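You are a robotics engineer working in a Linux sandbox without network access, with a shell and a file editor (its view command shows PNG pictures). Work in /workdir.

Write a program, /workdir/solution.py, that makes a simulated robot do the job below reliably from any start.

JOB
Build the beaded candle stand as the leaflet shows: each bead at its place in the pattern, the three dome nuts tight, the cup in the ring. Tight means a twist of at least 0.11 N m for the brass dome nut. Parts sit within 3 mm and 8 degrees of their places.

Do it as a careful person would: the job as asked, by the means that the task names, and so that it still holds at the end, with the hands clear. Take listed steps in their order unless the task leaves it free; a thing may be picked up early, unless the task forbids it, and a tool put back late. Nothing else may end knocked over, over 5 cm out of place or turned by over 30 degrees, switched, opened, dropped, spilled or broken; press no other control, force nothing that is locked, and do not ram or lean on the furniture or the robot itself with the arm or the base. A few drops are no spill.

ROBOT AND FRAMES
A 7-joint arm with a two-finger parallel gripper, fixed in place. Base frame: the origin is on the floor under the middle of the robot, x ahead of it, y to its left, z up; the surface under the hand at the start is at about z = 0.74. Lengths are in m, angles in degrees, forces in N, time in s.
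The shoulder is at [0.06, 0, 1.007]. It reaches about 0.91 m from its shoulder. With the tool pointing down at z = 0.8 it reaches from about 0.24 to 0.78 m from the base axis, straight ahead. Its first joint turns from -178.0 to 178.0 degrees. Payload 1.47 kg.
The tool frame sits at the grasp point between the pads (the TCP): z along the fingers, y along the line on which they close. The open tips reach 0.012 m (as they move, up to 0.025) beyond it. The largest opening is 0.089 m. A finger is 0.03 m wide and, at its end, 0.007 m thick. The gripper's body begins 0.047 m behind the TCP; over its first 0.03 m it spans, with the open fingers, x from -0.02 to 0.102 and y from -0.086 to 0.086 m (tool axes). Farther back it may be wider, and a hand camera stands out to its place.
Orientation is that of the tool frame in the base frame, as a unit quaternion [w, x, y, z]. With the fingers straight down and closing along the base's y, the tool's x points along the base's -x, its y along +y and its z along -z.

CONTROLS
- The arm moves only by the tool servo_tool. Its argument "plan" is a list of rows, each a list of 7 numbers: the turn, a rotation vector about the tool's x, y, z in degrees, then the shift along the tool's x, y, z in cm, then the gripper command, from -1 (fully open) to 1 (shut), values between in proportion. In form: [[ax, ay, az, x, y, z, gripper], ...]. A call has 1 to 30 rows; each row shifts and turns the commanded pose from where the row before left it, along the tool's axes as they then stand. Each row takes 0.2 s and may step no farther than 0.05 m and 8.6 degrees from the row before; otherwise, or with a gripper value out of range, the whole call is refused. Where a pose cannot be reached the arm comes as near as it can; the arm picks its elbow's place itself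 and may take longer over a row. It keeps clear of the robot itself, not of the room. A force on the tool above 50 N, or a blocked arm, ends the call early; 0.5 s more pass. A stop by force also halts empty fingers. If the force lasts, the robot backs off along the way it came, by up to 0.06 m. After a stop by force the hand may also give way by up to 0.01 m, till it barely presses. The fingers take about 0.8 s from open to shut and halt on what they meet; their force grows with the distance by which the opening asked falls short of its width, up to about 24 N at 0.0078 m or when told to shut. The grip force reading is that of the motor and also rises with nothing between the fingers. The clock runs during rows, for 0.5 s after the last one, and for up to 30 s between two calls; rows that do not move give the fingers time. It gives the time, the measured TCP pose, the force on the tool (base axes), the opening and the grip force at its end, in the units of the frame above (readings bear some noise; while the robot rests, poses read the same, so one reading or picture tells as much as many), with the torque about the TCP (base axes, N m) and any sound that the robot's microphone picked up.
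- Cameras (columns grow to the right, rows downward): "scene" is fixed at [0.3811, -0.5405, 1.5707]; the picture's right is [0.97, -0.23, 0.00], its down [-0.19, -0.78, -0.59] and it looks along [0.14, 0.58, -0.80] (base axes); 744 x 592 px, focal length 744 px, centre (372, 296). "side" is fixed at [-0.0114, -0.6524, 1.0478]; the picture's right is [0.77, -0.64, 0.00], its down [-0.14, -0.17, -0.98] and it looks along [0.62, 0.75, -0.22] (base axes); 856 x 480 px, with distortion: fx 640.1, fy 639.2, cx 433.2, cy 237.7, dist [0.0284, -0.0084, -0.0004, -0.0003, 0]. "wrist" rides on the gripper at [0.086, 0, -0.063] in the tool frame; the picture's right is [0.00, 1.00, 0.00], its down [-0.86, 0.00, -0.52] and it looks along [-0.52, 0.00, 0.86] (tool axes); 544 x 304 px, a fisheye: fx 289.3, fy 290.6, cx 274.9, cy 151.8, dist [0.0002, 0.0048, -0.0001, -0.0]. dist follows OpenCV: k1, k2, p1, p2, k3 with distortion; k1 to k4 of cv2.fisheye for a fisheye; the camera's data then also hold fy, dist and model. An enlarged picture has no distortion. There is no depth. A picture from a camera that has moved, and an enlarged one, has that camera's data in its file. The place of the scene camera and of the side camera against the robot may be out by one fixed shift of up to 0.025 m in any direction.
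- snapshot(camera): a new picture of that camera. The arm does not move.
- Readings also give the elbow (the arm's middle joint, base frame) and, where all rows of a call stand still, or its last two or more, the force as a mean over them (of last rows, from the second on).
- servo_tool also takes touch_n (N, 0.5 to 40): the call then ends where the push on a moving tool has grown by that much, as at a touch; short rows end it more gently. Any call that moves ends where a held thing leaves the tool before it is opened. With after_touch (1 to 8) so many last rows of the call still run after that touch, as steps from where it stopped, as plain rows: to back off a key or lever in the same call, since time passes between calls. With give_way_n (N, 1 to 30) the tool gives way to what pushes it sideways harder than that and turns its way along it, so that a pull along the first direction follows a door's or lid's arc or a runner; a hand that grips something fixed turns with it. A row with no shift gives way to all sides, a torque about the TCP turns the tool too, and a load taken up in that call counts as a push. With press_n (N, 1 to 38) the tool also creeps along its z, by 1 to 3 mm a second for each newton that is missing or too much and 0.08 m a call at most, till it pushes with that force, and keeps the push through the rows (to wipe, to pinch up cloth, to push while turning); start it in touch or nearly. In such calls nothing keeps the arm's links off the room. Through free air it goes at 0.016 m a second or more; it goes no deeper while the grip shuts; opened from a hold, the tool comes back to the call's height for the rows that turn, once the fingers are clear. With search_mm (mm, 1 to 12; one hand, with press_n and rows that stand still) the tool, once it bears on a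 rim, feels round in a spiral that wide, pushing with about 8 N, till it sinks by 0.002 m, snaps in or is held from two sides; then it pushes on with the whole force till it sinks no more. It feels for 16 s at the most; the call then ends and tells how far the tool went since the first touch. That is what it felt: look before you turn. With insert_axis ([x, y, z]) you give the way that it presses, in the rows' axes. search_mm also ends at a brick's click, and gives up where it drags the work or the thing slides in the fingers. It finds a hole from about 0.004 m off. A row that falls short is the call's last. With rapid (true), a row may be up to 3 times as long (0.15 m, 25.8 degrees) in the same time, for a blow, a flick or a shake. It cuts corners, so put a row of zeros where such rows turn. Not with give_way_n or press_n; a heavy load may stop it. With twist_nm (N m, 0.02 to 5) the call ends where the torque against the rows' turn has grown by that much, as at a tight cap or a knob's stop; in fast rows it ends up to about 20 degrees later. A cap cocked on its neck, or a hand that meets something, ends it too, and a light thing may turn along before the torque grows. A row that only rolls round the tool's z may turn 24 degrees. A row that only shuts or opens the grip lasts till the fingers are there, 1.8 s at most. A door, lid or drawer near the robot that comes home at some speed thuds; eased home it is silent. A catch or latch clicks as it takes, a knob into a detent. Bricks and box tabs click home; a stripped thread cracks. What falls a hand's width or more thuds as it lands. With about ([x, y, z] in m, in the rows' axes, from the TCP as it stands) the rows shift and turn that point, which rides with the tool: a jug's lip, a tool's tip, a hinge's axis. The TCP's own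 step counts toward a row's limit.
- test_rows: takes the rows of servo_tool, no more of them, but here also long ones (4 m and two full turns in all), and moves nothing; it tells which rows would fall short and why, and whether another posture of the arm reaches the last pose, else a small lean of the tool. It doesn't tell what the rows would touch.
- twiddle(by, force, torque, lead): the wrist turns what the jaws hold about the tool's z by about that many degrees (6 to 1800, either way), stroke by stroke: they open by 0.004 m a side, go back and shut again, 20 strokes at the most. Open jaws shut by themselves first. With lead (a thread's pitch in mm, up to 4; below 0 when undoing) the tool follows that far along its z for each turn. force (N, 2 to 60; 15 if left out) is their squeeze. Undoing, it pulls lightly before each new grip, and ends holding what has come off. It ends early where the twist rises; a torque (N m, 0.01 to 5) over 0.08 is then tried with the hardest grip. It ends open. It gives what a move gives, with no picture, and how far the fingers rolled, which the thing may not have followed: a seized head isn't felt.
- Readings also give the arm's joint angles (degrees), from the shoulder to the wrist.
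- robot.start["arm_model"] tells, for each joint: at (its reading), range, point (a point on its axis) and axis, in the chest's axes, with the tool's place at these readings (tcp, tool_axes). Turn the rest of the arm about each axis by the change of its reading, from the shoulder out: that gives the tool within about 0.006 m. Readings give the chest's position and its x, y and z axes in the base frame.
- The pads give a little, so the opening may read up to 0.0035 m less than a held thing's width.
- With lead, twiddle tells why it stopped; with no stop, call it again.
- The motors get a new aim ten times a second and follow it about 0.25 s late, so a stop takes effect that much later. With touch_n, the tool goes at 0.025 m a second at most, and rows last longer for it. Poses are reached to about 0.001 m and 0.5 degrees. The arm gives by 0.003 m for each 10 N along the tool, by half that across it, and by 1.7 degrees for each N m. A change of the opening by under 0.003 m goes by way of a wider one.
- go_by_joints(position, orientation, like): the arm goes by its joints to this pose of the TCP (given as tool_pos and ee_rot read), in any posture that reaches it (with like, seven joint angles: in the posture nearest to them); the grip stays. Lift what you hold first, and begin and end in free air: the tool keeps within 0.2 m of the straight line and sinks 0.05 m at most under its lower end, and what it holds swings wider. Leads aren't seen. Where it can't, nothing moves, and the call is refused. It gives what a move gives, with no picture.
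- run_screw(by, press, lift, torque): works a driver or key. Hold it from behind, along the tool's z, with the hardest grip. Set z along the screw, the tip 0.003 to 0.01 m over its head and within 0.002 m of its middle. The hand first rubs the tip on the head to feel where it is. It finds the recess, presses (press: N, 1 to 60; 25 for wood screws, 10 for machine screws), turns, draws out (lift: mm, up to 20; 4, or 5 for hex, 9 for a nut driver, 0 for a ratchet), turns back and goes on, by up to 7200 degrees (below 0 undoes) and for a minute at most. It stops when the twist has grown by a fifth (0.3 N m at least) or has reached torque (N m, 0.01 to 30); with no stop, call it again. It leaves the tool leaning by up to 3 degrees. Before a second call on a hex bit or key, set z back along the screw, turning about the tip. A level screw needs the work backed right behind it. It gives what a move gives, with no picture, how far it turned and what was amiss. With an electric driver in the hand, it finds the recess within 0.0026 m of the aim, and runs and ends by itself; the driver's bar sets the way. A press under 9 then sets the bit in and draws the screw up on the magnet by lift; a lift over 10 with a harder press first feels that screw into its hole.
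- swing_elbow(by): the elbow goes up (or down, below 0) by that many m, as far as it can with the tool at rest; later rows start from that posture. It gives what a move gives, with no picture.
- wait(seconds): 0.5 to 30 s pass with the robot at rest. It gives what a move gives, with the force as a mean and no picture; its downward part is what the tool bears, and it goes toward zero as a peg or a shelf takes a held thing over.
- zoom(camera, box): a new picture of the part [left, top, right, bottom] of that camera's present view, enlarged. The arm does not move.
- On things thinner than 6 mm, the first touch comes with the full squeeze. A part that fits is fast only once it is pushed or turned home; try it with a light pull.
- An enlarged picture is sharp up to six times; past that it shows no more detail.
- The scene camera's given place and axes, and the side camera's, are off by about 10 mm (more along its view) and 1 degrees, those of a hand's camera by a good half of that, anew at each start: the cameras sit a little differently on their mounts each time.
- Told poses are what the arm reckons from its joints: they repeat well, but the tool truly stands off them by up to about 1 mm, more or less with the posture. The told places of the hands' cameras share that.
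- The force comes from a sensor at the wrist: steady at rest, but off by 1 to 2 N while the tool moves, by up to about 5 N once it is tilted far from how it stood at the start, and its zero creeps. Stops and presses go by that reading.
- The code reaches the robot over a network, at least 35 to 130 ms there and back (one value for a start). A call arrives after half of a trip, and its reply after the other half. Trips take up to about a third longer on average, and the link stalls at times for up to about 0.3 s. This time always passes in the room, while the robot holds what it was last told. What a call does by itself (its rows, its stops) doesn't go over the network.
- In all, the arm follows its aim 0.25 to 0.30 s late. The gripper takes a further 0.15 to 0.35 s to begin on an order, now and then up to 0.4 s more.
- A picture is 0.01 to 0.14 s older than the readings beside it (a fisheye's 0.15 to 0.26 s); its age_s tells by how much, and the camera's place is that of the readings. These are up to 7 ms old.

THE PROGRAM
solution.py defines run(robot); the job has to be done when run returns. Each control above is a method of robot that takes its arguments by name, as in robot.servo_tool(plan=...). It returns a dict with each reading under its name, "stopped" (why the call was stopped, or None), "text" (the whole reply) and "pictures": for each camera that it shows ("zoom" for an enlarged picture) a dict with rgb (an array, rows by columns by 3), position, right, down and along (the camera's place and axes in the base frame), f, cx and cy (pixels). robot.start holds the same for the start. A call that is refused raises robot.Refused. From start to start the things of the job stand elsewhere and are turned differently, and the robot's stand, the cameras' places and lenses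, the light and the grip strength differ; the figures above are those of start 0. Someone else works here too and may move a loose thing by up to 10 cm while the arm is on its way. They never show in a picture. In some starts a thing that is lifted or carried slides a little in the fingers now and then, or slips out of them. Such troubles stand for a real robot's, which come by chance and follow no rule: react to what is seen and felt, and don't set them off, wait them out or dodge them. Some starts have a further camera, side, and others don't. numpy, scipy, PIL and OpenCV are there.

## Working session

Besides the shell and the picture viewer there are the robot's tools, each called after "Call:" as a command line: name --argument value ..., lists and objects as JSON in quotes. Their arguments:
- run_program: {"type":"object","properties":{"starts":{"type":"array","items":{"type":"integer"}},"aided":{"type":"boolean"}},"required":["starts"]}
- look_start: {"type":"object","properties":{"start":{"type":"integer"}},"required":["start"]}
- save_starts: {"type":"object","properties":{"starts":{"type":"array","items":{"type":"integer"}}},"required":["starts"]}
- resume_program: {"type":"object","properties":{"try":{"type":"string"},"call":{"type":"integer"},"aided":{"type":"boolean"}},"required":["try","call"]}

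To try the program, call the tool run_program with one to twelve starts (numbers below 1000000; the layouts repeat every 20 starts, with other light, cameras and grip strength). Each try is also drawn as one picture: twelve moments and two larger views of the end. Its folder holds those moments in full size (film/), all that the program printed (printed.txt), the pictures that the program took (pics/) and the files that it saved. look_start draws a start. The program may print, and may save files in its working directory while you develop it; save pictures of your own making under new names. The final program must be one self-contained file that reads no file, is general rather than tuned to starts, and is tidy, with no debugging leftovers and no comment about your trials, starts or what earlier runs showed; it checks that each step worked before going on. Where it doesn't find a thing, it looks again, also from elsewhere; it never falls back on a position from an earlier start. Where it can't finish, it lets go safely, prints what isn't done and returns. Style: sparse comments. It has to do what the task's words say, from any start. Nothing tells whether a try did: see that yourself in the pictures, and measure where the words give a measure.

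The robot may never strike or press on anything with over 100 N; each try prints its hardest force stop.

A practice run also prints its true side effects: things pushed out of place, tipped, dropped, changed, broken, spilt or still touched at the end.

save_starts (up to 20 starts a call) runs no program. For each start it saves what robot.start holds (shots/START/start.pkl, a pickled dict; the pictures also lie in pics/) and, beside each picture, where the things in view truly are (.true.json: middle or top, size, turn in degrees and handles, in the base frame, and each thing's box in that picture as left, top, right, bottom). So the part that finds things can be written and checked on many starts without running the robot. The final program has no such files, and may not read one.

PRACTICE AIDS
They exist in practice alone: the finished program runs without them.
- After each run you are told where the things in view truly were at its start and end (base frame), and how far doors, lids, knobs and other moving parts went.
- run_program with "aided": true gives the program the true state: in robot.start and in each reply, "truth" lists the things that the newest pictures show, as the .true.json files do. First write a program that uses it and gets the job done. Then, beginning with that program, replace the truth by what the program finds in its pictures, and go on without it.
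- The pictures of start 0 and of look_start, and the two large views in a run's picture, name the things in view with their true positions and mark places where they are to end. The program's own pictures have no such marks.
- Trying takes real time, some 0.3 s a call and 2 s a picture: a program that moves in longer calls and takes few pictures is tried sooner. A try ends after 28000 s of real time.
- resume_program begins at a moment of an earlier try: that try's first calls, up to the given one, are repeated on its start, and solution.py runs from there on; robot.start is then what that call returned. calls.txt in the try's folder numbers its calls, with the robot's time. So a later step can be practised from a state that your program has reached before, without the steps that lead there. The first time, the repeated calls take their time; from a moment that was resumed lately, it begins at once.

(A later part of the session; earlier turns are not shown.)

```bash
cd /workdir && cat src/a_model.py src/b_vision.py
```

```text
"""Builds the beaded candle stand: beads layer by layer, ring, dome nuts, cup."""
from collections import namedtuple
from functools import partial

import cv2
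import numpy as np
from scipy.optimize import least_squares
from scipy.spatial.transform import Rotation

# The leaflet's steps 2 to 6, for the front right, front left and back rod.
PATTERN = (
    ("brown", "brown", "brown"),
    ("blue", "yellow", "red"),
    ("yellow", "red", "blue"),
    ("red", "blue", "yellow"),
    ("white", "white", "white"),
)
ROD_ANGLES = (-120, 120, 0)

MM = 0.001
UP = np.array([0.0, 0.0, 1.0])
TABLE_Z = 0.74
FELT_Z = TABLE_Z + 8 * MM
RIM_Z = TABLE_Z + 12 * MM
BASE_RADIUS, BASE_HEIGHT = 75 * MM, 19 * MM
ROD_CIRCLE, ROD_TOP = 52 * MM, 125 * MM
BEAD_HEIGHT = 18 * MM
RING_SEAT = BASE_HEIGHT + len(PATTERN) * BEAD_HEIGHT
RING_TOP, RING_BORE = RING_SEAT + 8 * MM, 24 * MM
CUP_FOOT = 12 * MM
GRASP_DEPTH = 6.8 * MM


class Failure(Exception):
    """A step that could not be done."""


class Pose(namedtuple("Pose", "p R")):
    def __call__(self, points):
        return np.asarray(points) @ self.R.T + self.p

    def __matmul__(self, other):
        return Pose(self(other.p), self.R @ other.R)

    def inverse(self):
        return Pose(-self.p @ self.R, self.R.T)

    def shifted(self, by):
        return Pose(self.p + by, self.R)


def turn(axis, degrees):
    return Rotation.from_euler(axis, degrees, degrees=True).as_matrix()


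def rotation(vector):
    return cv2.Rodrigues(np.array(vector, float))[0]


def rotation_vector(R):
    return Rotation.from_matrix(R).as_rotvec()


def unit(v):
    return v / np.linalg.norm(v, axis=-1, keepdims=True)


def flat(v):
    return np.linalg.norm(np.asarray(v)[..., :2], axis=-1)


def at_height(p, z):
    return np.array([p[0], p[1], z])


def heading(v):
    return np.degrees(np.arctan2(v[1], v[0]))


def lean(R):
    return np.degrees(np.arccos(np.clip(R[2, 2], -1, 1)))


def wrap(angle, period=360):
    return (angle + period / 2) % period - period / 2


def circle(radius, z=0.0, n=48):
    a = np.arange(n) * 2 * np.pi / n
    return np.c_[radius * np.cos(a), radius * np.sin(a), np.full(n, z)]


def lathe(profile_mm, n=48):
    return np.concatenate([circle(r * MM, z * MM, n) for r, z in profile_mm])


RODS = np.array([turn("z", a) @ [ROD_CIRCLE, 0, 0] for a in ROD_ANGLES])

# A convex piece whose outline shows as an edge. face is +-1 for a circle on a top or bottom face.
Piece = namedtuple("Piece", "points colour face", defaults=(0,))
# depth: how far below the part's middle the finger tips go.
Kind = namedtuple("Kind", "radius half depth colour pieces")


def bead_kind(colour, profile, n=48):
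    body = lathe(profile + [(r, -z) for r, z in profile], n)
    pieces = [Piece(body, colour)]
    for face in (1, -1):
        pieces.append(Piece(lathe([(2.95, 8.25 * face)]), "hole", face))
        if colour == "white":
            pieces.append(Piece(lathe([(profile[-1][0], 9 * face)], n), "edge", face))
    return Kind(11.5 * MM, 9 * MM, GRASP_DEPTH, colour, pieces)


BALL = [(np.sqrt(11.5 ** 2 - z ** 2), z) for z in np.linspace(0, 9, 9)]
DOME_NUT = [(10.4, -9), (10.3, 0), (7.7, 3), (6.7, 5), (4.9, 7), (3, 8.4), (0.5, 9)]
FALLEN_NUT_LEANS, FALLEN_CUP_LEANS = (90, 132), (25, 68)
KINDS = {
    "red": bead_kind("red", BALL),
    "blue": bead_kind("blue", BALL),
    "yellow": bead_kind("gold", BALL),
    "green": bead_kind("green", BALL),
    "brown": bead_kind("brown", [(11.6, 6.0), (8.6, 9)]),
    "white": bead_kind("white", [(11.6, 4.05), (7.05, 9)], 12),
    "nut": Kind(10.5 * MM, 9 * MM, GRASP_DEPTH, "gold",
                [Piece(lathe(DOME_NUT), "gold"), Piece(lathe([(2.7, -9)]), "hole", -1)]),
    "cup": Kind(26.8 * MM, 17 * MM, -4 * MM, "gold",
                [Piece(lathe([(21.7, -17), (26.8, -5), (26.8, 17)], 72), "gold"),
                 Piece(lathe([(25.5, 17)], 72), "hole", 1),
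                 Piece(lathe([(21.7, -17)], 72), "edge", -1)]),
    "ring": Kind(66 * MM, 4 * MM, 10 * MM, "brown",
                 [Piece(lathe([(65.5, -4), (66, -3.5), (66, 3.5), (65.5, 4)], 120), "brown"),
                  Piece(circle(RING_BORE, 4 * MM), "edge", 1)]
                 + [Piece(rod + circle(3.33 * MM, 4 * MM), "hole", 1) for rod in RODS]),
}
BEADS = ("red", "blue", "yellow", "green", "brown", "white")
BASE = Piece(lathe([(74.8, 0), (74.8, 18), (73.8, 19)], 120), "grey")


def rod_piece(length, at=np.zeros(3)):
    """The free end of a rod, with its tip at the given place."""
    return Piece(at + lathe([(2.4, -length / MM), (2.48, -1.4), (1.5, 0)], 24), "gold")


def lowest_point(kind, R):
    """How far a part so turned reaches below its middle."""
    return -(KINDS[kind].pieces[0].points @ R[2]).min()


# ---------------------------------------------------------------- pictures

TABLE_COLOUR = np.array([180.0, 170.0, 135.0])


def ramp(x, zero, one):
    return np.clip((x - zero) / (one - zero), 0, 1)


def chroma(rgb):
    log = np.log(rgb + 6)
    return log[..., 0] - log[..., 1], log[..., 2] - log[..., 1]


def likeness(rgb, colour):
    """From 0 to 1, how well white-balanced pixels match a colour."""
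    a, b = chroma(rgb)
    if colour == "red":
        return ramp(a + 1.2 * np.minimum(b, 0), 0.1, 0.5)
    if colour == "blue":
        return ramp(b, 0.05, 0.35)
    if colour == "green":
        return ramp(np.maximum(a, b), -0.08, -0.25)
    if colour == "gold":
        return ramp(b, -0.42, -0.72) * ramp(a, -0.15, -0.03)
    if colour == "brown":
        return (ramp(a, 0.09, 0.16) * ramp(a + 0.65 * b, -0.04, 0.0)
                * ramp(a + 1.2 * b, 0.18, 0.08))
    if colour == "grey":
        return ramp(b - a, -0.2, -0.13) * ramp(b - a, 0.2, 0.1)
    return ramp(np.hypot(a - 0.03, b + 0.14), 0.2, 0.12)


def contrast(inside, outside, colour):
    """From 0 to 1, how much two colours look like the sides of such a piece's edge."""
    if colour == "hole":
        return ramp(np.log((outside.max(-1) + 6) / (inside.max(-1) + 6)), 0.05, 0.45)
    if colour in ("edge", "white"):
        return ramp(np.abs(np.log((outside + 15) / (inside + 15))).max(-1), 0.02, 0.12)
    return ramp(likeness(inside, colour) - likeness(outside, colour), 0.0, 0.7)


class View:
    """A picture of the hand camera, without distortion."""

    def __init__(self, picture, hand, mount, gain):
        self.raw = cv2.GaussianBlur(picture["rgb"].astype(np.float32), (0, 0), 0.9)
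        self.f = picture["f"]
        self.centre = np.array([picture["cx"], picture["cy"]]) - 0.5
        self.size = np.array(self.raw.shape[1::-1])
        self.hand = hand
        self.adjust(mount, gain)

    def adjust(self, mount, gain):
        self.camera = self.hand @ mount
        self.rgb = self.raw * np.float32(gain)

    def project(self, points):
        c = (np.asarray(points) - self.camera.p) @ self.camera.R
        return self.centre + self.f * c[..., :2] / np.maximum(c[..., 2:], 1e-3)

    def scale(self, point):
        return self.f / ((point - self.camera.p) @ self.camera.R[:, 2])

    def contains(self, uv, margin=2):
        return ((uv > margin) & (uv < self.size - 1 - margin)).all(-1)

    def above_fingers(self, points):
        d = (points - self.camera.p) @ self.hand.R
        tip = self.hand.inverse()(self.camera.p) - [19 * MM, 0, 26 * MM]
        return d[..., 0] / d[..., 2] > tip[0] / tip[2]

    def along_ray(self, point, z):
        d = point - self.camera.p
        return self.camera.p + d * (z - self.camera.p[2]) / d[2]

    def sample(self, uv, image=None):
        uv = np.asarray(uv, np.float32)
        grid = uv.reshape(len(uv), -1, 2)
        image = self.rgb if image is None else image
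        out = cv2.remap(image, grid, None, cv2.INTER_LINEAR, borderMode=cv2.BORDER_REPLICATE)
        return out.reshape(uv.shape[:-1] + (3,))


# ---------------------------------------------------------------- fitting shapes to edges

Fit = namedtuple("Fit", "pose support score")


def best_fit(fits):
    return max(fits, key=lambda fit: fit.score)


def outlines(view, pieces, pose, keep=None):
    """For each visible piece: its index, points on its outline and the outward normals."""
    for index, piece in enumerate(pieces):
        world = pose(piece.points)
        if piece.face and piece.face * pose.R[:, 2] @ unit(view.camera.p - world[0]) < 0.25:
            continue
        uv = view.project(world)
        hull = cv2.convexHull(uv.astype(np.float32), returnPoints=False)[:, 0]
        hull = np.r_[hull, hull[0]]
        sides = np.diff(uv[hull], axis=0)
        run = np.r_[0, np.cumsum(np.linalg.norm(sides, axis=1))]
        count = 36 if piece.colour == "hole" and np.ptp(piece.points[:, 0]) < 10 * MM else 100
        s = (np.arange(count) + 0.5) / count * run[-1]
        k = np.searchsorted(run, s) - 1
        w = ((s - run[k]) / (run[k + 1] - run[k]))[:, None]
        points = piece.points[hull[k]] * (1 - w) + piece.points[hull[k + 1]] * w
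        normals = unit(sides[k][:, ::-1] * [1, -1])
        seen = view.contains(view.project(pose(points)), 5)
        if keep is not None:
            seen &= keep(pose(points))
        if seen.any():
            yield index, points[seen], normals[seen]


def find_edges(view, uv, normals, colour, reach):
    """The likeliest edge within reach pixels along each normal, and its weight."""
    side = 3
    t = np.arange(-np.ceil(reach) - side, np.ceil(reach) + side + 1)
    rgb = view.sample(uv[:, None] + t[:, None] * normals[:, None])
    weight = contrast(rgb[:, :-2 * side], rgb[:, 2 * side:], colour)
    slope = np.linalg.norm(rgb[:, side + 1:1 - side] - rgb[:, side - 1:-side - 1], axis=2)
    t = t[side:-side]
    rank = np.sqrt(slope) * (weight + 0.02) * np.exp(-0.5 * (t / reach) ** 2)
    rows, k = np.arange(len(uv)), np.clip(rank.argmax(1), 1, len(t) - 2)
    a, b, c = slope[rows, k - 1], slope[rows, k], slope[rows, k + 1]
    offset = t[k] + np.clip(0.5 * (a - c) / np.minimum(a - 2 * b + c, -1e-6), -1, 1)
    return uv + offset[:, None] * normals, weight[rows, k]


def slide_to_match(view, pieces, pose, reach, keep=None):
    """Shifts the shape across the line of sight, by up to reach, to where it matches best."""
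    scale = view.scale(pose.p)
    step = max(2.0, reach * scale / 16)
    image = cv2.GaussianBlur(view.rgb, (0, 0), step / 2)
    ticks = np.arange(-16, 17) * step
    ticks = ticks[np.abs(ticks) <= reach * scale + 1]
    shifts = np.stack(np.meshgrid(ticks, ticks), -1).reshape(-1, 2)
    total = -0.05 * (flat(shifts) / (reach * scale)) ** 2
    for index, points, normals in outlines(view, pieces, pose, keep):
        uv = view.project(pose(points))[::2] + shifts[:, None]
        across = 1.5 * step * normals[::2]
        colour = pieces[index].colour
        match = contrast(view.sample(uv - across, image), view.sample(uv + across, image), colour)
        total = total + match.mean(1)
    return pose.shifted(view.camera.R[:, :2] @ shifts[total.argmax()] / scale)


def fit_shape(view, pieces, pose, spread, reach, axes=np.eye(3), keep=None, slack=1.5):
    """Refines a pose. spread: how far it may be off, in mm along and degrees about the axes."""
    sigma = np.r_[np.array(spread[:3]) * MM, np.radians(spread[3:])]

    def posed(x):
        x = x * sigma
        return Pose(pose.p + axes @ x[:3], rotation(axes @ x[3:]) @ pose.R)

    x = np.zeros(6)
    for span in np.geomspace(max(4.0, reach * view.scale(pose.p)), 2 * slack, 5):
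        found = []
        for index, points, normals in outlines(view, pieces, posed(x), keep):
            uv = view.project(posed(x)(points))
            edges = find_edges(view, uv, normals, pieces[index].colour, span)
            found.append((np.full(len(uv), index), points, normals, *edges))
        if not found:
            return Fit(pose, np.zeros(len(pieces)), 0.0)
        owner, points, normals, edges, weight = map(np.concatenate, zip(*found))

        def misfit(x):
            return ((view.project(posed(x)(points)) - edges) * normals).sum(1)

        r = misfit(x)
        J = np.stack([(misfit(x + d) - r) / 0.01 for d in 0.01 * np.eye(6)], 1)
        for _ in range(4):
            w = weight / (1 + (r / (0.3 * span)) ** 2)
            x = x - np.linalg.solve(J.T * w @ J + np.eye(6), J.T @ (w * r) + x)
            r = misfit(x)
    good = ramp(weight, 0.1, 0.5) * np.exp(-0.5 * (r / slack) ** 2)
    support = [good[owner == i].mean() if (owner == i).any() else 0.0 for i in range(len(pieces))]
    return Fit(posed(x), np.array(support), (good - 0.4).sum() / 100)


def gold_kind(rgb):
    """Yellow paint is purer than brass."""
    a, b = chroma(rgb)
    deep = b <= np.percentile(b, 35)
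    return "yellow" if np.median(a[deep] / -b[deep]) < 0.21 else "nut"


def looks_like(view, kind, pose):
    k = KINDS[kind]
    disc = np.concatenate([circle(k.radius * share) for share in (0.55, 0.65, 0.75)])
    uv = view.project(pose.p + disc @ (pose.R if kind == "ring" else view.camera.R).T)
    uv = uv[view.contains(uv)]
    if len(uv) < 50:
        return False
    rgb = view.sample(uv)
    if likeness(rgb, k.colour).mean() < (0.8 if kind == "white" else 0.4):
        return False
    return kind not in ("yellow", "nut") or gold_kind(rgb) == kind


def fit_part(view, kind, pose, spread, reach, axes=np.eye(3), keep=None):
    """Finds a part near a pose and fits it."""
    pieces = KINDS[kind].pieces
    while reach > 3 * MM:
        pose = slide_to_match(view, pieces, pose, reach, keep)
        reach /= 3
    spins = (0, 10, 20) if kind == "white" else (0,)
    slack = max(1.5, 0.3 * MM * view.scale(pose.p)) if kind == "nut" else 1.5
    return best_fit(fit_shape(view, pieces, Pose(pose.p, pose.R @ turn("z", spin)), spread,
                              0.15 * KINDS[kind].radius, axes, keep, slack) for spin in spins)


def convincing(view, kind, fit):
    return fit.support[0] > 0.45 and looks_like(view, kind, fit.pose)


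def likely_bores(view, middle):
    """Attitudes of a bead: those that put its bore on a dark spot, and those that hide it."""
    toward = unit(view.camera.p - middle)
    across = unit(np.cross(toward, view.camera.R[:, 1]))
    facing = np.array([across, np.cross(toward, across), toward]).T
    angles = [(a, tilt) for tilt in range(3, 76, 8) for a in range(0, 360, 8)]
    turns = facing @ Rotation.from_euler("ZY", angles, degrees=True).as_matrix()

    def brightness(radius):
        points = middle + circle(radius, 8.5 * MM, 12) @ turns.transpose(0, 2, 1)
        return np.log(view.sample(view.project(points)).max(-1) + 6)

    darkness = np.minimum(brightness(5 * MM) - brightness(1.8 * MM), 0.5).mean(1)
    hidden = [facing @ turn("z", a) @ turn("y", 85) for a in range(0, 180, 20)]
    return list(turns[np.argsort(-darkness)[:2]]) + hidden


def find_bead(view, kind, near):
    """The pose of a loose bead, upright or not, or None."""
    best = fit_part(view, kind, Pose(near, np.eye(3)), (10, 10, 10, 0.3, 0.3, 20), 12.6 * MM)
    if not (best.support[1] > 0.6 and convincing(view, kind, best)):
        fallen = best_fit(fit_part(view, kind, Pose(best.pose.p, R), (10, 10, 10, 15, 15, 15), 4 * MM)
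                          for R in likely_bores(view, best.pose.p))
        if fallen.score > best.score + 0.08:
            best = fallen
    p, R = best.pose
    return Pose(p, R if R[2, 2] > 0 else R @ turn("x", 180)) if convincing(view, kind, best) else None


def find_nut(view, near):
    """The pose of a loose nut, or None. Its sides mirror the floor, so its height is not fitted."""
    def resting(p, R):
        return Pose(view.along_ray(p, near[2] - KINDS["nut"].half + lowest_point("nut", R)), R)

    def settle(p, R, reaches):
        for reach in reaches:
            p = slide_to_match(view, KINDS["nut"].pieces, resting(p, R), reach * MM).p
        return fit_part(view, "nut", resting(p, R), (5, 5, 0.3, 0.5, 0.5, 12), 0)

    upright = settle(near, np.eye(3), (12, 4))
    fallen = best_fit(settle(upright.pose.p, turn("z", angle) @ turn("y", tilt), (4,))
                      for tilt in FALLEN_NUT_LEANS for angle in range(0, 360, 30))
    best = fallen if fallen.score > max(upright.score + 0.17, 0.2) else upright
    return best.pose if best.support[0] > 0.35 and looks_like(view, "nut", best.pose) else None


def find_cup(view, near):
    """The pose of the loose cup, upright or not, or None."""
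    best = fit_part(view, "cup", Pose(near, np.eye(3)), (10, 10, 10, 0.3, 0.3, 20), 29.5 * MM)
    tipped = [(turn("z", angle) @ turn("y", tilt), 8)
              for tilt in FALLEN_CUP_LEANS for angle in range(0, 360, 30)]
    fallen = best_fit(fit_part(view, "cup", Pose(best.pose.p, R), (3, 3, 3) + (play,) * 3, 8 * MM)
                      for R, play in tipped + [(turn("y", 180), 0.1)])
    if fallen.score > best.score + 0.3 and convincing(view, "cup", fallen):
        best = fallen
    return best.pose if convincing(view, "cup", best) else None


def find_ring(view, near):
    pieces = KINDS["ring"].pieces
    pose = slide_to_match(view, pieces[:1], Pose(near, np.eye(3)), 25 * MM)
    pose = fit_shape(view, pieces[:2], pose, (10, 10, 10, 0.5, 0.5, 0.01), 5 * MM).pose
    brightness = view.sample(view.project(pose(circle(ROD_CIRCLE, 4 * MM, 360)))).sum(1)
    folded = np.tile(np.log(brightness + 10).reshape(3, 120).sum(0), 3)
    angle = np.convolve(folded, np.ones(5), "same")[120:240].argmin()
    pose = Pose(pose.p, pose.R @ turn("z", wrap(angle, 120)))
    fit = fit_shape(view, pieces, pose, (5, 5, 5, 2, 2, 3), 2 * MM)
    return fit.pose if fit.support[0] > 0.4 and np.median(fit.support[2:]) > 0.5 else None


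def find_part(view, kind, near):
    if kind in BEADS:
        return find_bead(view, kind, near)
    return {"nut": find_nut, "cup": find_cup, "ring": find_ring}[kind](view, near)


def clear_of_fingers(view, gap):
    """A test of which points the fingers neither hide nor touch in the picture."""
    to_hand = view.hand.inverse()
    eye = to_hand(view.camera.p)

    def keep(points):
        points = to_hand(points)
        x, y, z = (points + np.linspace(0, 0.8, 60)[:, None, None] * (eye - points)).T
        out = np.abs(y) - gap / 2
        hidden = ((np.abs(x) < 18 * MM) & (out > -0.3 * MM) & (out < 16 * MM)
                  & (z < finger_reach(gap) + 2 * MM))
        return ~hidden.any(1)

    return keep


def find_held(view, kind, held, gap):
    """The pose in the hand of the part between the fingers, or None."""
    spread = {"ring": (5, 2, 3, 3, 3, 3), "cup": (5, 1, 2, 0.5, 3, 1),
              "nut": (5, 1, 0.01, 0.01, 0.01, 0.01)}.get(kind, (5, 2, 2, 3, 6, 20))
    before = view.hand @ held
    fit = fit_part(view, kind, before, spread, 8 * MM, view.hand.R, clear_of_fingers(view, gap))
    pose = fit.pose
    if kind == "nut":
        # Its sides mirror the dark fingers, so its size tells nothing of its distance.
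        ray = unit(pose.p - view.camera.p)
        pose = pose.shifted(ray * (ray @ (before.p - pose.p)))
    return view.hand.inverse() @ pose if convincing(view, kind, fit) else None


def find_fitted(view, kind, due):
    """The pose of a part that should be on the stand, or None."""
    def keep(points):
        return (points[:, 2] > due.p[2]) | (kind != "cup")

    fit = fit_part(view, kind, due, (1, 1, 3, 0.3, 0.3, 20), 4 * MM, keep=keep)
    return fit.pose if convincing(view, kind, fit) else None


def find_tip(view, near, free):
    """The tip of a rod that is bare over the given length, or None."""
    length = min(free, 30 * MM)
    pieces = [rod_piece(length)]

    def keep(points):
        return points[:, 2] > points[:, 2].max() - 0.9 * length

    pose = Pose(near, np.eye(3))
    for reach in (6 * MM, 2 * MM):
        pose = slide_to_match(view, pieces, pose, reach, keep)
    pose = Pose(view.along_ray(pose.p, near[2]), pose.R)
    fit = fit_shape(view, pieces, pose, (5, 5, 0.01, 0.5, 0.5, 0.01), 2.5 * MM, keep=keep)
    return fit.pose.p if fit.support[0] > 0.5 else None


def stand_pieces(fitted=()):
    """The base, the rods' bare ends, and the parts on them that the ring does not hide."""
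    pieces = [BASE]
    for rod in RODS:
        covered = max([BASE_HEIGHT] + [p[2] + KINDS[kind].half for kind, p in fitted
                                       if kind == "ring" or flat(p - rod) < MM])
        if covered < ROD_TOP:
            pieces.append(rod_piece(ROD_TOP - covered, rod + ROD_TOP * UP))
    for kind, p in reversed(fitted):
        body = KINDS[kind].pieces[0]
        pieces.append(body._replace(points=body.points + p))
        if kind == "ring":
            break
    return pieces


def find_stand(view, fitted, pose, reach):
    """The pose of the partly built stand, if it is within reach of the given one, or None."""
    while reach > 3 * MM:
        pose = Pose(view.along_ray(slide_to_match(view, [BASE], pose, reach).p, TABLE_Z), pose.R)
        reach /= 3
    pieces = stand_pieces(fitted)
    best = best_fit(fit_shape(view, pieces, Pose(pose.p, pose.R @ turn("z", angle)),
                              (5, 5, 0.01, 0.01, 0.01, 3), 3 * MM) for angle in range(-40, 41, 5))
    return best.pose if best.support[0] > 0.2 and np.sort(best.support)[-3] > 0.4 else None


def find_bare_stand(view, near):
    """The stand's full pose as a camera sees it whose mount is still unknown, or None."""
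    pose = slide_to_match(view, [BASE], Pose(near, np.eye(3)), 35 * MM)
    pose = fit_shape(view, [BASE], pose, (15, 15, 15, 0.05, 0.05, 0.01), 8 * MM).pose
    gold = cv2.GaussianBlur(likeness(view.rgb, "gold"), (0, 0), 5)
    gold = np.dstack([gold] * 3)
    rods = RODS[:, None] + np.linspace(BASE_HEIGHT, ROD_TOP, 20)[:, None] * UP
    turned = [Pose(pose.p, pose.R @ turn("z", a)) for a in range(-60, 60, 2)]
    pose = max(turned, key=lambda q: np.sqrt(view.sample(view.project(q(rods)), gold)).sum())
    for reach in (10 * MM, 4 * MM):
        fit = fit_shape(view, stand_pieces(), pose, (10, 10, 10, 2, 2, 4), reach)
        pose = fit.pose
    return pose if fit.support[0] > 0.4 and np.median(fit.support[1:]) > 0.55 else None


def solve_mount(views, poses, told):
    """The camera's true mount and the stand's place, from views of it all round."""
    marks = np.r_[RODS + BASE_HEIGHT * UP, RODS + ROD_TOP * UP]
    seen = [view.camera.inverse()(pose(marks)) for view, pose in zip(views, poses)]

    def unpack(x):
        return (Pose(told.p + x[:3], told.R @ rotation(x[3:6])),
                Pose(at_height(x[6:8], TABLE_Z), rotation(x[8] * UP)))

    def misfit(x):
        mount, stand = unpack(x)
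        errors = [(view.hand @ mount)(c) - stand(marks) for view, c in zip(views, seen)]
        return np.r_[np.ravel(errors), 0.02 * x[:3], 0.02 * x[3:6]] / MM

    guess = np.r_[np.zeros(6), poses[0].p[:2], np.radians(heading(poses[0].R[:, 0]))]
    result = least_squares(misfit, guess, x_scale=MM)
    return *unpack(result.x), np.sqrt(np.mean(result.fun ** 2)) * MM


# ---------------------------------------------------------------- maps from above

Thing = namedtuple("Thing", "kind p")


def disc(diameter):
    return cv2.getStructuringElement(cv2.MORPH_ELLIPSE, (diameter, diameter))


def spots(score, valid, inner, outer, threshold):
    """Middles of the patches that fill a disc of the inner diameter but not the outer one."""
    def mean(kernel):
        total, seen = (cv2.filter2D(np.float32(a), -1, kernel / kernel.sum(), borderType=cv2.BORDER_CONSTANT)
                       for a in (score * valid, valid))
        return total / np.maximum(seen, 0.5)

    core = np.pad(disc(inner), (outer + 10 - inner) // 2)
    band = disc(outer + 10) - np.pad(disc(outer), 5)
    response = cv2.GaussianBlur(mean(core) - mean(band), (0, 0), 2.5)
    peaks = (response > threshold) & (response == cv2.dilate(response, np.ones((inner, inner))))
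    return np.argwhere(peaks)


def patches(mask):
    mask = cv2.morphologyEx(mask.astype(np.uint8), cv2.MORPH_OPEN, disc(3))
    return cv2.findContours(mask, cv2.RETR_EXTERNAL, cv2.CHAIN_APPROX_NONE)[0]


class Map:
    """A view laid flat at a height, a pixel to the millimetre."""
    CORNER = np.array([0.18, -0.70, RIM_Z])
    GRID = CORNER + np.moveaxis(np.mgrid[:720, :1400, :1][..., 0], 0, -1) * MM

    def __init__(self, view, z=RIM_Z):
        self.view, self.grid = view, self.GRID + (z - RIM_Z) * UP
        self.valid = self.covers(self.grid)
        self.rgb = view.sample(view.project(self.grid))

    def covers(self, points):
        return self.view.contains(self.view.project(points)) & self.view.above_fingers(points)

    def things(self):
        if not self.valid.any():
            return []
        left, top, width, height = cv2.boundingRect(self.valid.astype(np.uint8))
        window = np.s_[top:top + height, left:left + width]
        rgb, valid, grid = self.rgb[window], self.valid[window], self.grid[window]
        other_kits = [cv2.convexHull(patch) for patch in patches(likeness(rgb, "blue") * valid > 0.05)
                      if cv2.contourArea(patch) > 4000]
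        found = []

        def filled(score, size=15):
            return cv2.morphologyEx(np.float32(score * valid), cv2.MORPH_CLOSE, disc(size))

        def add(kind, score, *shape):
            for i, j in spots(score, valid, *shape).tolist():
                taken = any(flat(t.p - grid[i, j]) < (36 if t.kind == "cup" else 15) * MM
                            for t in found if t.kind not in ("base", "ring"))
                foreign = any(cv2.pointPolygonTest(kit, (j, i), False) > 0 for kit in other_kits)
                if self.covers(grid[i, j] + circle(13 * MM)).all() and not taken and not foreign:
                    name = kind or gold_kind(rgb[max(i - 8, 0):i + 9, max(j - 8, 0):j + 9])
                    found.append(Thing(name, grid[i, j]))

        gold = likeness(rgb, "gold")
        add("base", filled(likeness(rgb, "grey")), 141, 171, 0.7)
        add("ring", filled(likeness(rgb, "brown")), 125, 145, 0.6)
        add("cup", filled(gold, 31), 47, 71, 0.7)
        add(None, filled(gold), 17, 31, 0.55)
        for colour in ("red", "blue", "green", "brown"):
            add(colour, filled(likeness(rgb, colour)), 17, 31, 0.55)
        blue = cv2.morphologyEx(np.log(rgb[..., 2] + 6), cv2.MORPH_CLOSE, disc(11))
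        bright = ramp(cv2.morphologyEx(blue, cv2.MORPH_TOPHAT, disc(29)), 0.08, 0.28)
        add("white", bright * filled(likeness(rgb, "white"), 3), 15, 29, 0.55)
        return found


def find_trays(maps):
    """The felt floors of the trays, each as (pose, half sizes)."""
    felt = sum(likeness(m.rgb, "grey") * m.valid for m in maps)
    felt = felt / np.maximum(sum(m.valid.astype(int) for m in maps), 1)
    trays = []
    for patch in patches(felt > 0.5):
        cells = np.ascontiguousarray(patch[:, 0, ::-1])
        middle, size, angle = cv2.minAreaRect(cells)
        if min(size) < 120 or cv2.contourArea(cv2.convexHull(cells)) < 0.88 * size[0] * size[1]:
            continue
        R = turn("z", wrap(angle, 90))
        local = (cells - middle) @ R[:2, :2]
        low, high = (np.array([np.median(c[np.abs(c - end(c)) < 6]) for c in local.T])
                     for end in (np.min, np.max))
        centre = Map.CORNER + np.r_[middle + R[:2, :2] @ (low + high) / 2, 0] * MM
        trays.append((Pose(centre, R), ((high - low) / 2 + 1) * MM))
    return trays
```

```bash
cd /workdir && cat src/c_arm.py src/d_plan.py
```

```text
# ---------------------------------------------------------------- arm and hand camera

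SHOULDER = np.array([0.06, 0.0, 1.007])
UPPER_ARM, FOREARM, FOREARM_KINK = 0.2977, 0.3512, np.radians(12.7)
WRIST_OFFSET, WRIST_TO_TCP = 0.076, 0.247
STRETCH_LIMIT, ROLL_LIMIT, LEAST_BEND = 0.632, 160, 18
WIDEST_GAP = 89 * MM
TRAVEL_Z = TABLE_Z + ROD_TOP + 65 * MM


class Aim(namedtuple("Aim", "p phi tilt", defaults=(0,))):
    """A pose of the hand. phi heads toward its camera, and a tilt above 0 lowers the camera."""

    @property
    def pose(self):
        return Pose(np.asarray(self.p, float), orientation(self.phi, self.tilt))

    def shifted(self, by):
        return self._replace(p=self.p + by)


def orientation(phi, tilt=0):
    return turn("z", phi) @ turn("y", tilt) * [1, -1, -1]


def aim_point(local, target, phi, tilt=0):
    """The aim that brings a point of the hand to a target."""
    return Aim(target - orientation(phi, tilt) @ local, phi, tilt)


def bearing(p):
    return heading(p - SHOULDER)


def headings(p, step=10, through=0):
    """The hand's headings that the wrist allows over a place, in steps through the given one."""
    options = through + step * np.arange(-540 // step, 540 // step + 1)
    return options[np.abs(options - bearing(p)) <= ROLL_LIMIT]


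def finger_reach(gap):
    return 25 * MM - 13 * MM * ((gap - 14 * MM) / (75 * MM)) ** 2


def posture(aim):
    """With the elbow up: the distance from shoulder to wrist, the wrist's bend and its roll."""
    p, R = aim.pose
    hinge = np.cross(UP, unit(at_height(p - SHOULDER, 0)))
    for _ in range(3):
        outward = np.cross(R[:, 2], hinge)
        wrist = p - WRIST_TO_TCP * R[:, 2] - WRIST_OFFSET * outward - SHOULDER
        stretch = np.linalg.norm(wrist)
        cosine = (stretch ** 2 + FOREARM ** 2 - UPPER_ARM ** 2) / (2 * stretch * FOREARM)
        dip = np.arccos(min(cosine, 1)) + FOREARM_KINK - np.arcsin(wrist[2] / stretch)
        forearm = np.cos(dip) * unit(at_height(wrist, 0)) - np.sin(dip) * UP
        hinge = unit(np.cross(forearm, R[:, 2]))
    return stretch, np.degrees(np.arccos(forearm @ R[:, 2])), -heading(outward @ R)


def reachable(aim):
    stretch, bend, roll = posture(aim)
    plain = bearing(aim.p) - aim.phi
    extra = wrap(roll - plain)
    return (0.15 < stretch < STRETCH_LIMIT and bend > LEAST_BEND
            and abs(extra) < 70 and abs(plain + extra) <= ROLL_LIMIT + 1)


def drawn_in(aim):
    """The aim, brought toward the shoulder as far as the arm's reach needs."""
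    while posture(aim)[0] > STRETCH_LIMIT + 3 * MM and flat(aim.p - SHOULDER) > 0.3:
        aim = aim.shifted(-2 * MM * unit(at_height(aim.p - SHOULDER, 0)))
    return aim


def raised(aim, z=TRAVEL_Z):
    return drawn_in(aim._replace(p=at_height(aim.p, max(aim.p[2], z))))


class Arm:
    def __init__(self, robot):
        self.robot = robot
        self.opening = WIDEST_GAP
        self.sync(robot.start)

    @property
    def pose(self):
        w, x, y, z = self.reply["ee_rot"]
        return Pose(np.array(self.reply["tool_pos"]), Rotation.from_quat([x, y, z, w]).as_matrix())

    @property
    def gap(self):
        return self.reply["finger_gap"]

    def sync(self, reply):
        """Goes on from the measured pose, as the robot does after a stop."""
        self.reply = reply
        self.commanded = p, R = self.pose
        plain = bearing(p) - reply["joint angles"][6]
        self.aim = Aim(p, plain + wrap(heading(R[:, 0]) - plain), -np.degrees(np.arcsin(R[2, 0])))

    def move(self, aim, step=None, rest=0, **options):
        """Goes straight to an aim and rests for so many rows. Tells whether it got there."""
        start = self.aim
        step = step or (40 * MM if self.opening else 25 * MM)
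        swing = np.hypot(aim.phi - start.phi, aim.tilt - start.tilt)
        count = int(max(np.linalg.norm(aim.p - start.p) / step, swing / 7.5)) + 1
        grip = 1 - 2 * self.opening / WIDEST_GAP
        rows, path = [], []
        for share in np.arange(1, count + 1) / count:
            goal = drawn_in(Aim(*(a + share * (b - a) for a, b in zip(start, aim)))).pose
            change = self.commanded.inverse() @ goal
            row = np.r_[np.degrees(rotation_vector(change.R)), 100 * change.p, grip].round(2)
            self.commanded = self.commanded @ Pose(row[3:6] / 100, rotation(np.radians(row[:3])))
            rows.append(row.tolist())
            path.append(goal.p)
        rows += [[0.0] * 6 + rows[-1][6:]] * rest
        path += path[-1:] * rest
        for first in range(0, len(rows), 30):
            self.reply = self.robot.servo_tool(plan=rows[first:first + 30], **options)
            if self.reply["stopped"] or np.linalg.norm(self.pose.p - path[first:first + 30][-1]) > 6 * MM:
                self.sync(self.reply)
                return False
        self.aim = drawn_in(aim)
        return np.linalg.norm(self.aim.p - aim.p) < MM

    def go(self, aim, **options):
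        if not self.move(aim, **options):
            raise Failure(f"the arm did not get there ({self.reply['stopped'] or 'out of reach'})")
        # Rows are relative, so the reckoned pose is kept near the measured one.
        error = self.commanded.inverse() @ self.pose
        self.commanded = self.commanded @ Pose(0.4 * error.p, rotation(0.3 * rotation_vector(error.R)))

    def rise(self):
        high = raised(self.aim)
        if high.p[2] > self.aim.p[2] + 2 * MM:
            self.go(high)

    def travel(self, aim):
        """Goes to an aim over everything on the table, and comes to rest."""
        self.rise()
        high = raised(aim)
        if np.linalg.norm(high.p - aim.p) > 2 * MM:
            self.go(high)
        self.go(aim, rest=2)

    def grip(self, opening):
        self.opening = opening
        self.go(self.aim)

    def twisted(self):
        """The elbow wanders as the arm works, until a joint would come to its end."""
        return abs(self.reply["joint angles"][2]) > 35

    def reset_posture(self, aim):
        self.move(raised(self.aim, aim.p[2]))
        x, y, z, w = Rotation.from_matrix(aim.pose.R).as_quat().tolist()
        self.sync(self.robot.go_by_joints(position=aim.p.tolist(), orientation=[w, x, y, z],
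                                          like=[0, -10, 0, 105, 0, 85, -aim.phi]))


def camera_pose(picture):
    axes = np.array([picture["right"], picture["down"], picture["along"]]).T
    return Pose(np.array(picture["position"]), Rotation.from_matrix(axes).as_matrix())


class Eye:
    def __init__(self, robot, arm):
        self.robot, self.arm = robot, arm
        picture = robot.snapshot(camera="wrist")["pictures"]["wrist"]
        self.f, self.centre = picture["f"], np.array([picture["cx"], picture["cy"]])
        self.size = np.array(picture["rgb"].shape[1::-1])
        self.told = self.mount = arm.pose.inverse() @ camera_pose(picture)
        self.gain = np.ones(3)

    def zoom(self, middle, half):
        half = np.minimum(half, self.size / 2)
        middle = np.clip(middle, half, self.size - half)
        box = np.r_[middle - half, middle + half].round().astype(int).tolist()
        picture = self.robot.zoom(camera="wrist", box=box)["pictures"]["zoom"]
        # The camera's axes are told with more digits than the tool's.
        hand = Pose(self.arm.pose.p, camera_pose(picture).R @ self.told.R.T)
        return View(picture, hand, self.mount, self.gain)

    def wide(self):
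        return self.zoom(self.centre, 0.57 * self.f)

    def look(self, target, radius):
        c = (self.arm.pose @ self.mount).inverse()(target)
        middle = self.centre + self.f * np.arctan2(flat(c), c[2]) * c[:2] / max(flat(c), 1e-9)
        return self.zoom(middle, np.clip(self.f * radius / np.linalg.norm(c), 30, 0.57 * self.f))


# ---------------------------------------------------------------- room for the hand

FINGER_HALF_WIDTH = 16 * MM
JAW_SLACK = 4.5 * MM
TIP_MARGIN, LEAST_DEPTH = 2.2 * MM, 3.2 * MM
# How much it counts against a grasp that the part is so many mm off the pads' middle.
SHIFT_COSTS = {0: 0, 4: 3.2, -4: 3.2, 8: 6.4, -8: 6.4, 11: 30, -11: 30}
UPRIGHT = 12
SIDE_ROOM = 0.2

Grasp = namedtuple("Grasp", "aim width")


def hand_boxes(gap):
    """The hand as boxes in mm: least and most x, least and most |y|, height over the tips."""
    g, body = gap / MM / 2, finger_reach(gap) / MM + 47
    return MM * np.array([
        [-16, 16, g, g + 7, 0, 45],
        [-8, 8, g, g + 14, 8, 45],
        [-16, 16, g - 5, g + 19, 36, 75],
        [-10, 10, g, g + 38, 48, 72],
        [-10, 10, g, min(g + 54, 90), 58, 105],
        [-26, 32, -1, 53, body, body + 18],
        [-30, 34, -1, 53, body + 18, body + 38],
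        [-35, 38, -1, 53, body + 38, body + 70],
        [-60, 0, -1, 18, body + 38, body + 80],
        [0, 95, -1, 12, body + 40, body + 90],
        [66, 126, -1, 22, body + 4, body + 70],
        [-55, 55, -1, 55, body + 70, 350],
        [-125, 125, -1, 125, 210, 350]])


def clearance(aim, gap, points):
    x, y, z = aim.pose.inverse()(points).T
    local = np.array([x, np.abs(y), finger_reach(gap) - z])
    boxes = hand_boxes(gap)[:, :, None]
    outside = np.maximum(boxes[:, ::2] - local, local - boxes[:, 1::2])
    return (np.linalg.norm(np.maximum(outside, 0), axis=1) + np.minimum(outside.max(1), 0)).min()


def line(a, b, step):
    return np.linspace(a, b, int(np.linalg.norm(np.subtract(b, a)) / step) + 2)


def drum(radius, foot, top, step=6 * MM):
    """Points on the side and the top of an upright cylinder."""
    profile = np.r_[line([radius, foot], [radius, top], step)[1:], line([radius, top], [0, top], step)[1:]]
    return np.concatenate([circle(r, z, int(9 * r / step) + 1) for r, z in profile])


class Table:
    """What is known of the things on the table."""

    def __init__(self):
        self.stand = None
        self.trays = []
        self.loose = []
        self.fitted = []
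        self.battens = []
        self.failed_grasps = []

    def floor(self, p):
        if flat(p - self.stand.p) < BASE_RADIUS:
            return TABLE_Z + (RING_TOP if p[2] > TABLE_Z + RING_TOP else BASE_HEIGHT)
        on_tray = any((np.abs(pose.inverse()(p)[:2]) < half).all() for pose, half in self.trays)
        return FELT_Z if on_tray else TABLE_Z

    def forget(self, p, within=15 * MM):
        self.loose = [t for t in self.loose if flat(t.p - p) > within]

    def note(self, kind, p):
        self.forget(p)
        self.loose.append(Thing(kind, p))
        if kind == "ring" and not self.battens:
            self.battens = [p + MM * line([-76, y, -4], [76, y, -4], 4) for y in (-46, -38, 38, 46)]

    def bounds(self):
        """The least and the most x and y of the trays and the stand."""
        corners = [pose(np.c_[half * [[1, 1], [1, -1], [-1, 1], [-1, -1]], np.zeros(4)])
                   for pose, half in self.trays]
        corners = np.concatenate(corners + [self.stand(circle(2 * BASE_RADIUS))])
        return corners.min(0), corners.max(0)

    def could_bear(self, kind, p):
        """Whether a part may lie at a place: before the leaflet, or on top of the stand."""
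        return (kind in KINDS and p[0] < self.bounds()[1][0] + 0.04
                and p[2] - self.floor(p) < 0.05)

    def remoteness(self, p):
        """How far a place is beside or behind the trays, where leaflets and other kits are."""
        low, high = self.bounds()
        return max(p[0] - high[0], min(max(low[1] - p[1], p[1] - high[1]), p[0] - low[0] + 0.05), 0)

    def trespass(self, aim, gap):
        """A cost for reaching toward the leaflet behind the trays, or what stands beside them."""
        corners = hand_boxes(gap)[:, [[0, 3, 4], [1, 3, 4], [0, 3, 5], [1, 3, 5]]]
        corners = np.hstack([corners * [1, 1, -1], corners * [1, -1, -1]]) + finger_reach(gap) * UP
        x, y, h = np.moveaxis(aim.pose(corners) - TABLE_Z * UP, 2, 0)
        low, high = self.bounds()
        aside = np.maximum(low[1] - y, y - high[1])
        if aside[:-1].max() > SIDE_ROOM:
            return np.inf
        behind = (x - high[0] - 12 * MM - 0.55 * h).max()
        beside = (aside - 40 * MM - 0.2 * h).max()
        return (4 * max(behind, 0) + 0.15 * max(beside, 0)) / MM

    def cheapest(self, options, gap, obstacles):
        """Of (cost, aim) pairs, the aim that is best once the room for the hand is counted in."""
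        best, least = None, np.inf
        for cost, aim in sorted(options, key=lambda option: option[0]):
            if cost >= least:
                break
            room = clearance(aim, gap, obstacles) / MM if reachable(aim) else -1
            if room > 0:
                cost += 40 * ramp(room, 3.5, 0) + 4 * ramp(room, 12, 3.5) + self.trespass(aim, gap)
                cost += sum(30 for p, phi, _ in self.failed_grasps
                            if flat(p - aim.p) < 25 * MM and abs(wrap(phi - aim.phi, 180)) < 25)
                if cost < least:
                    best, least = aim, cost
        return best

    def obstacles(self, but=None):
        """Points on everything, but for the part that lies at the given place and its floor."""
        points = [self.stand(drum(BASE_RADIUS, 0, BASE_HEIGHT))] + self.battens
        points += [self.stand(rod + drum(3 * MM, BASE_HEIGHT, ROD_TOP)) for rod in RODS]
        for kind, p in self.fitted:
            k = KINDS[kind]
            foot = BASE_HEIGHT - p[2] if kind == "ring" else -k.half
            points.append(self.stand(p + drum(k.radius + MM, foot, k.half)))
        for pose, half in self.trays:
            for out, z in MM * np.array([(5, 0), (0, 0), (-6, -4)]):
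                corners = np.c_[(half + out) * [[1, 1], [1, -1], [-1, -1], [-1, 1]], np.full(4, z)]
                points += [pose(line(corners[i - 1], corners[i], 4 * MM)) for i in range(4)]
        for kind, p in self.loose:
            k = KINDS[kind]
            if but is None or flat(p - but) > 12 * MM:
                points.append(p + drum(k.radius, -k.half, k.half))
        points = np.concatenate(points)
        return points if but is None else points[points[:, 2] > self.floor(but) + MM]

    def grasp(self, kind, part, phi_now):
        """The best way to take a part, or None."""
        if kind == "ring":
            return self.ring_grasp(part, phi_now)
        k = KINDS[kind]
        width = 2 * k.radius
        upright = lean(part.R) < UPRIGHT
        height = lowest_point(kind, part.R) - TIP_MARGIN
        wanted = k.depth if part.R[2, 2] > 0.7 else GRASP_DEPTH
        options = []
        for tilt in range(-40, 26, 5):
            sine, cosine = np.sin(np.radians(tilt)), np.cos(np.radians(tilt))
            holds = []
            for shift, cost in SHIFT_COSTS.items():
                deepest = (height - FINGER_HALF_WIDTH * abs(sine) + shift * MM * sine) / cosine
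                holds += [(cost + 2 * (wanted - depth) / MM, [shift * MM, 0, finger_reach(width) - depth])
                          for depth in min(wanted, deepest) - np.array([0, 3.4]) * MM
                          if depth >= min(LEAST_DEPTH, wanted)]
            for phi in headings(part.p, through=0 if upright else heading(part.R[:, 2])):
                R = orientation(phi, tilt)
                cost = 0.01 * abs(phi - phi_now) + 0.15 * abs(tilt)
                if upright:
                    cost += 12 * (tilt != 0)
                else:
                    cost += 0.6 * righting_tilt(kind, part.R[:, 2] @ R)[1]
                options += [(cost + extra, Aim(part.p - R @ local, phi, tilt)) for extra, local in holds]
        aim = self.cheapest(options, width + 2 * JAW_SLACK, self.obstacles(part.p))
        return aim and Grasp(aim, width)

    def ring_grasp(self, ring, phi_now):
        """One finger goes into the ring's bore, the other outside its rim."""
        inner, outer = np.sqrt(RING_BORE ** 2 - (15 * MM) ** 2), KINDS["ring"].radius
        width, normal = outer - inner, ring.R[:, 2]
        swing = wrap(heading(self.stand.R[:, 0]) - heading(ring.R[:, 0]), 120)
        options = []
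        for phi in headings(ring.p):
            slope = np.degrees(np.arctan2(normal @ turn("z", phi)[:, 0], normal[2]))
            tilt = np.clip(5 * round(slope / 5), -50, 25)
            R = orientation(phi, tilt)
            for side in np.array([1, -1]) * (inner + outer) / 2:
                spot = ring.p - side * unit(R[:, 1] - normal * (normal @ R[:, 1]))
                from_hole = abs(wrap(heading(ring.inverse()(spot)), 120))
                cost = 0.002 * abs(phi - phi_now) - 0.1 * from_hole + lean(-R.T @ ring.R)
                height = spot[2] - self.floor(spot) - 1.5 * MM - FINGER_HALF_WIDTH * abs(R[2, 0])
                if reachable(aim_point([0, side, 15 * MM], self.stand(ROD_TOP * UP), phi + swing)):
                    options += [(cost - depth / MM,
                                 aim_point((finger_reach(width) - depth) * UP, spot, phi, tilt))
                                for depth in np.minimum([7 * MM, 3 * MM], height)]
        aim = self.cheapest(options, width + 2 * JAW_SLACK, self.obstacles(ring.p))
        return aim and Grasp(aim, width)

    def put_down(self, kind, held, hand, gap):
        """An aim that sets the held part on a free spot of the table, as upright as may be."""
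        tilt = righting_tilt(kind, held.R[:, 2])[0]
        down = -orientation(0, tilt)[2]
        tips = FINGER_HALF_WIDTH * abs(down[0]) + finger_reach(gap) * down[2] - held.p @ down
        height = max(lowest_point(kind, orientation(0, tilt) @ held.R) + 0.5 * MM, tips + TIP_MARGIN)
        obstacles = self.obstacles()
        options = []
        for x in np.arange(0.38, 0.56, 0.02):
            for y in np.arange(-0.24, 0.25, 0.02):
                spot = np.array([x, y, TABLE_Z + height])
                room = flat(obstacles - spot).min()
                if room > KINDS[kind].radius + 0.03 and self.floor(spot) == TABLE_Z:
                    cost = 10 * flat(spot - hand.p) - 200 * min(room, 0.075)
                    options += [(cost + 0.01 * abs(phi - hand.phi), aim_point(held.p, spot, phi, tilt))
                                for phi in headings(spot, 20)]
        return self.cheapest(options, gap + 2 * JAW_SLACK, obstacles)


def righting_tilt(kind, axis):
    """The hand's tilt that best stands up a part with this axis in the hand, and the lean left."""
    tilts = np.arange(-52, 26)
    up = -axis[0] * np.sin(np.radians(tilts)) - axis[2] * np.cos(np.radians(tilts))
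    up = np.abs(up) if kind in BEADS else up
    return tilts[up.argmax()], np.degrees(np.arccos(min(up.max(), 1)))
```

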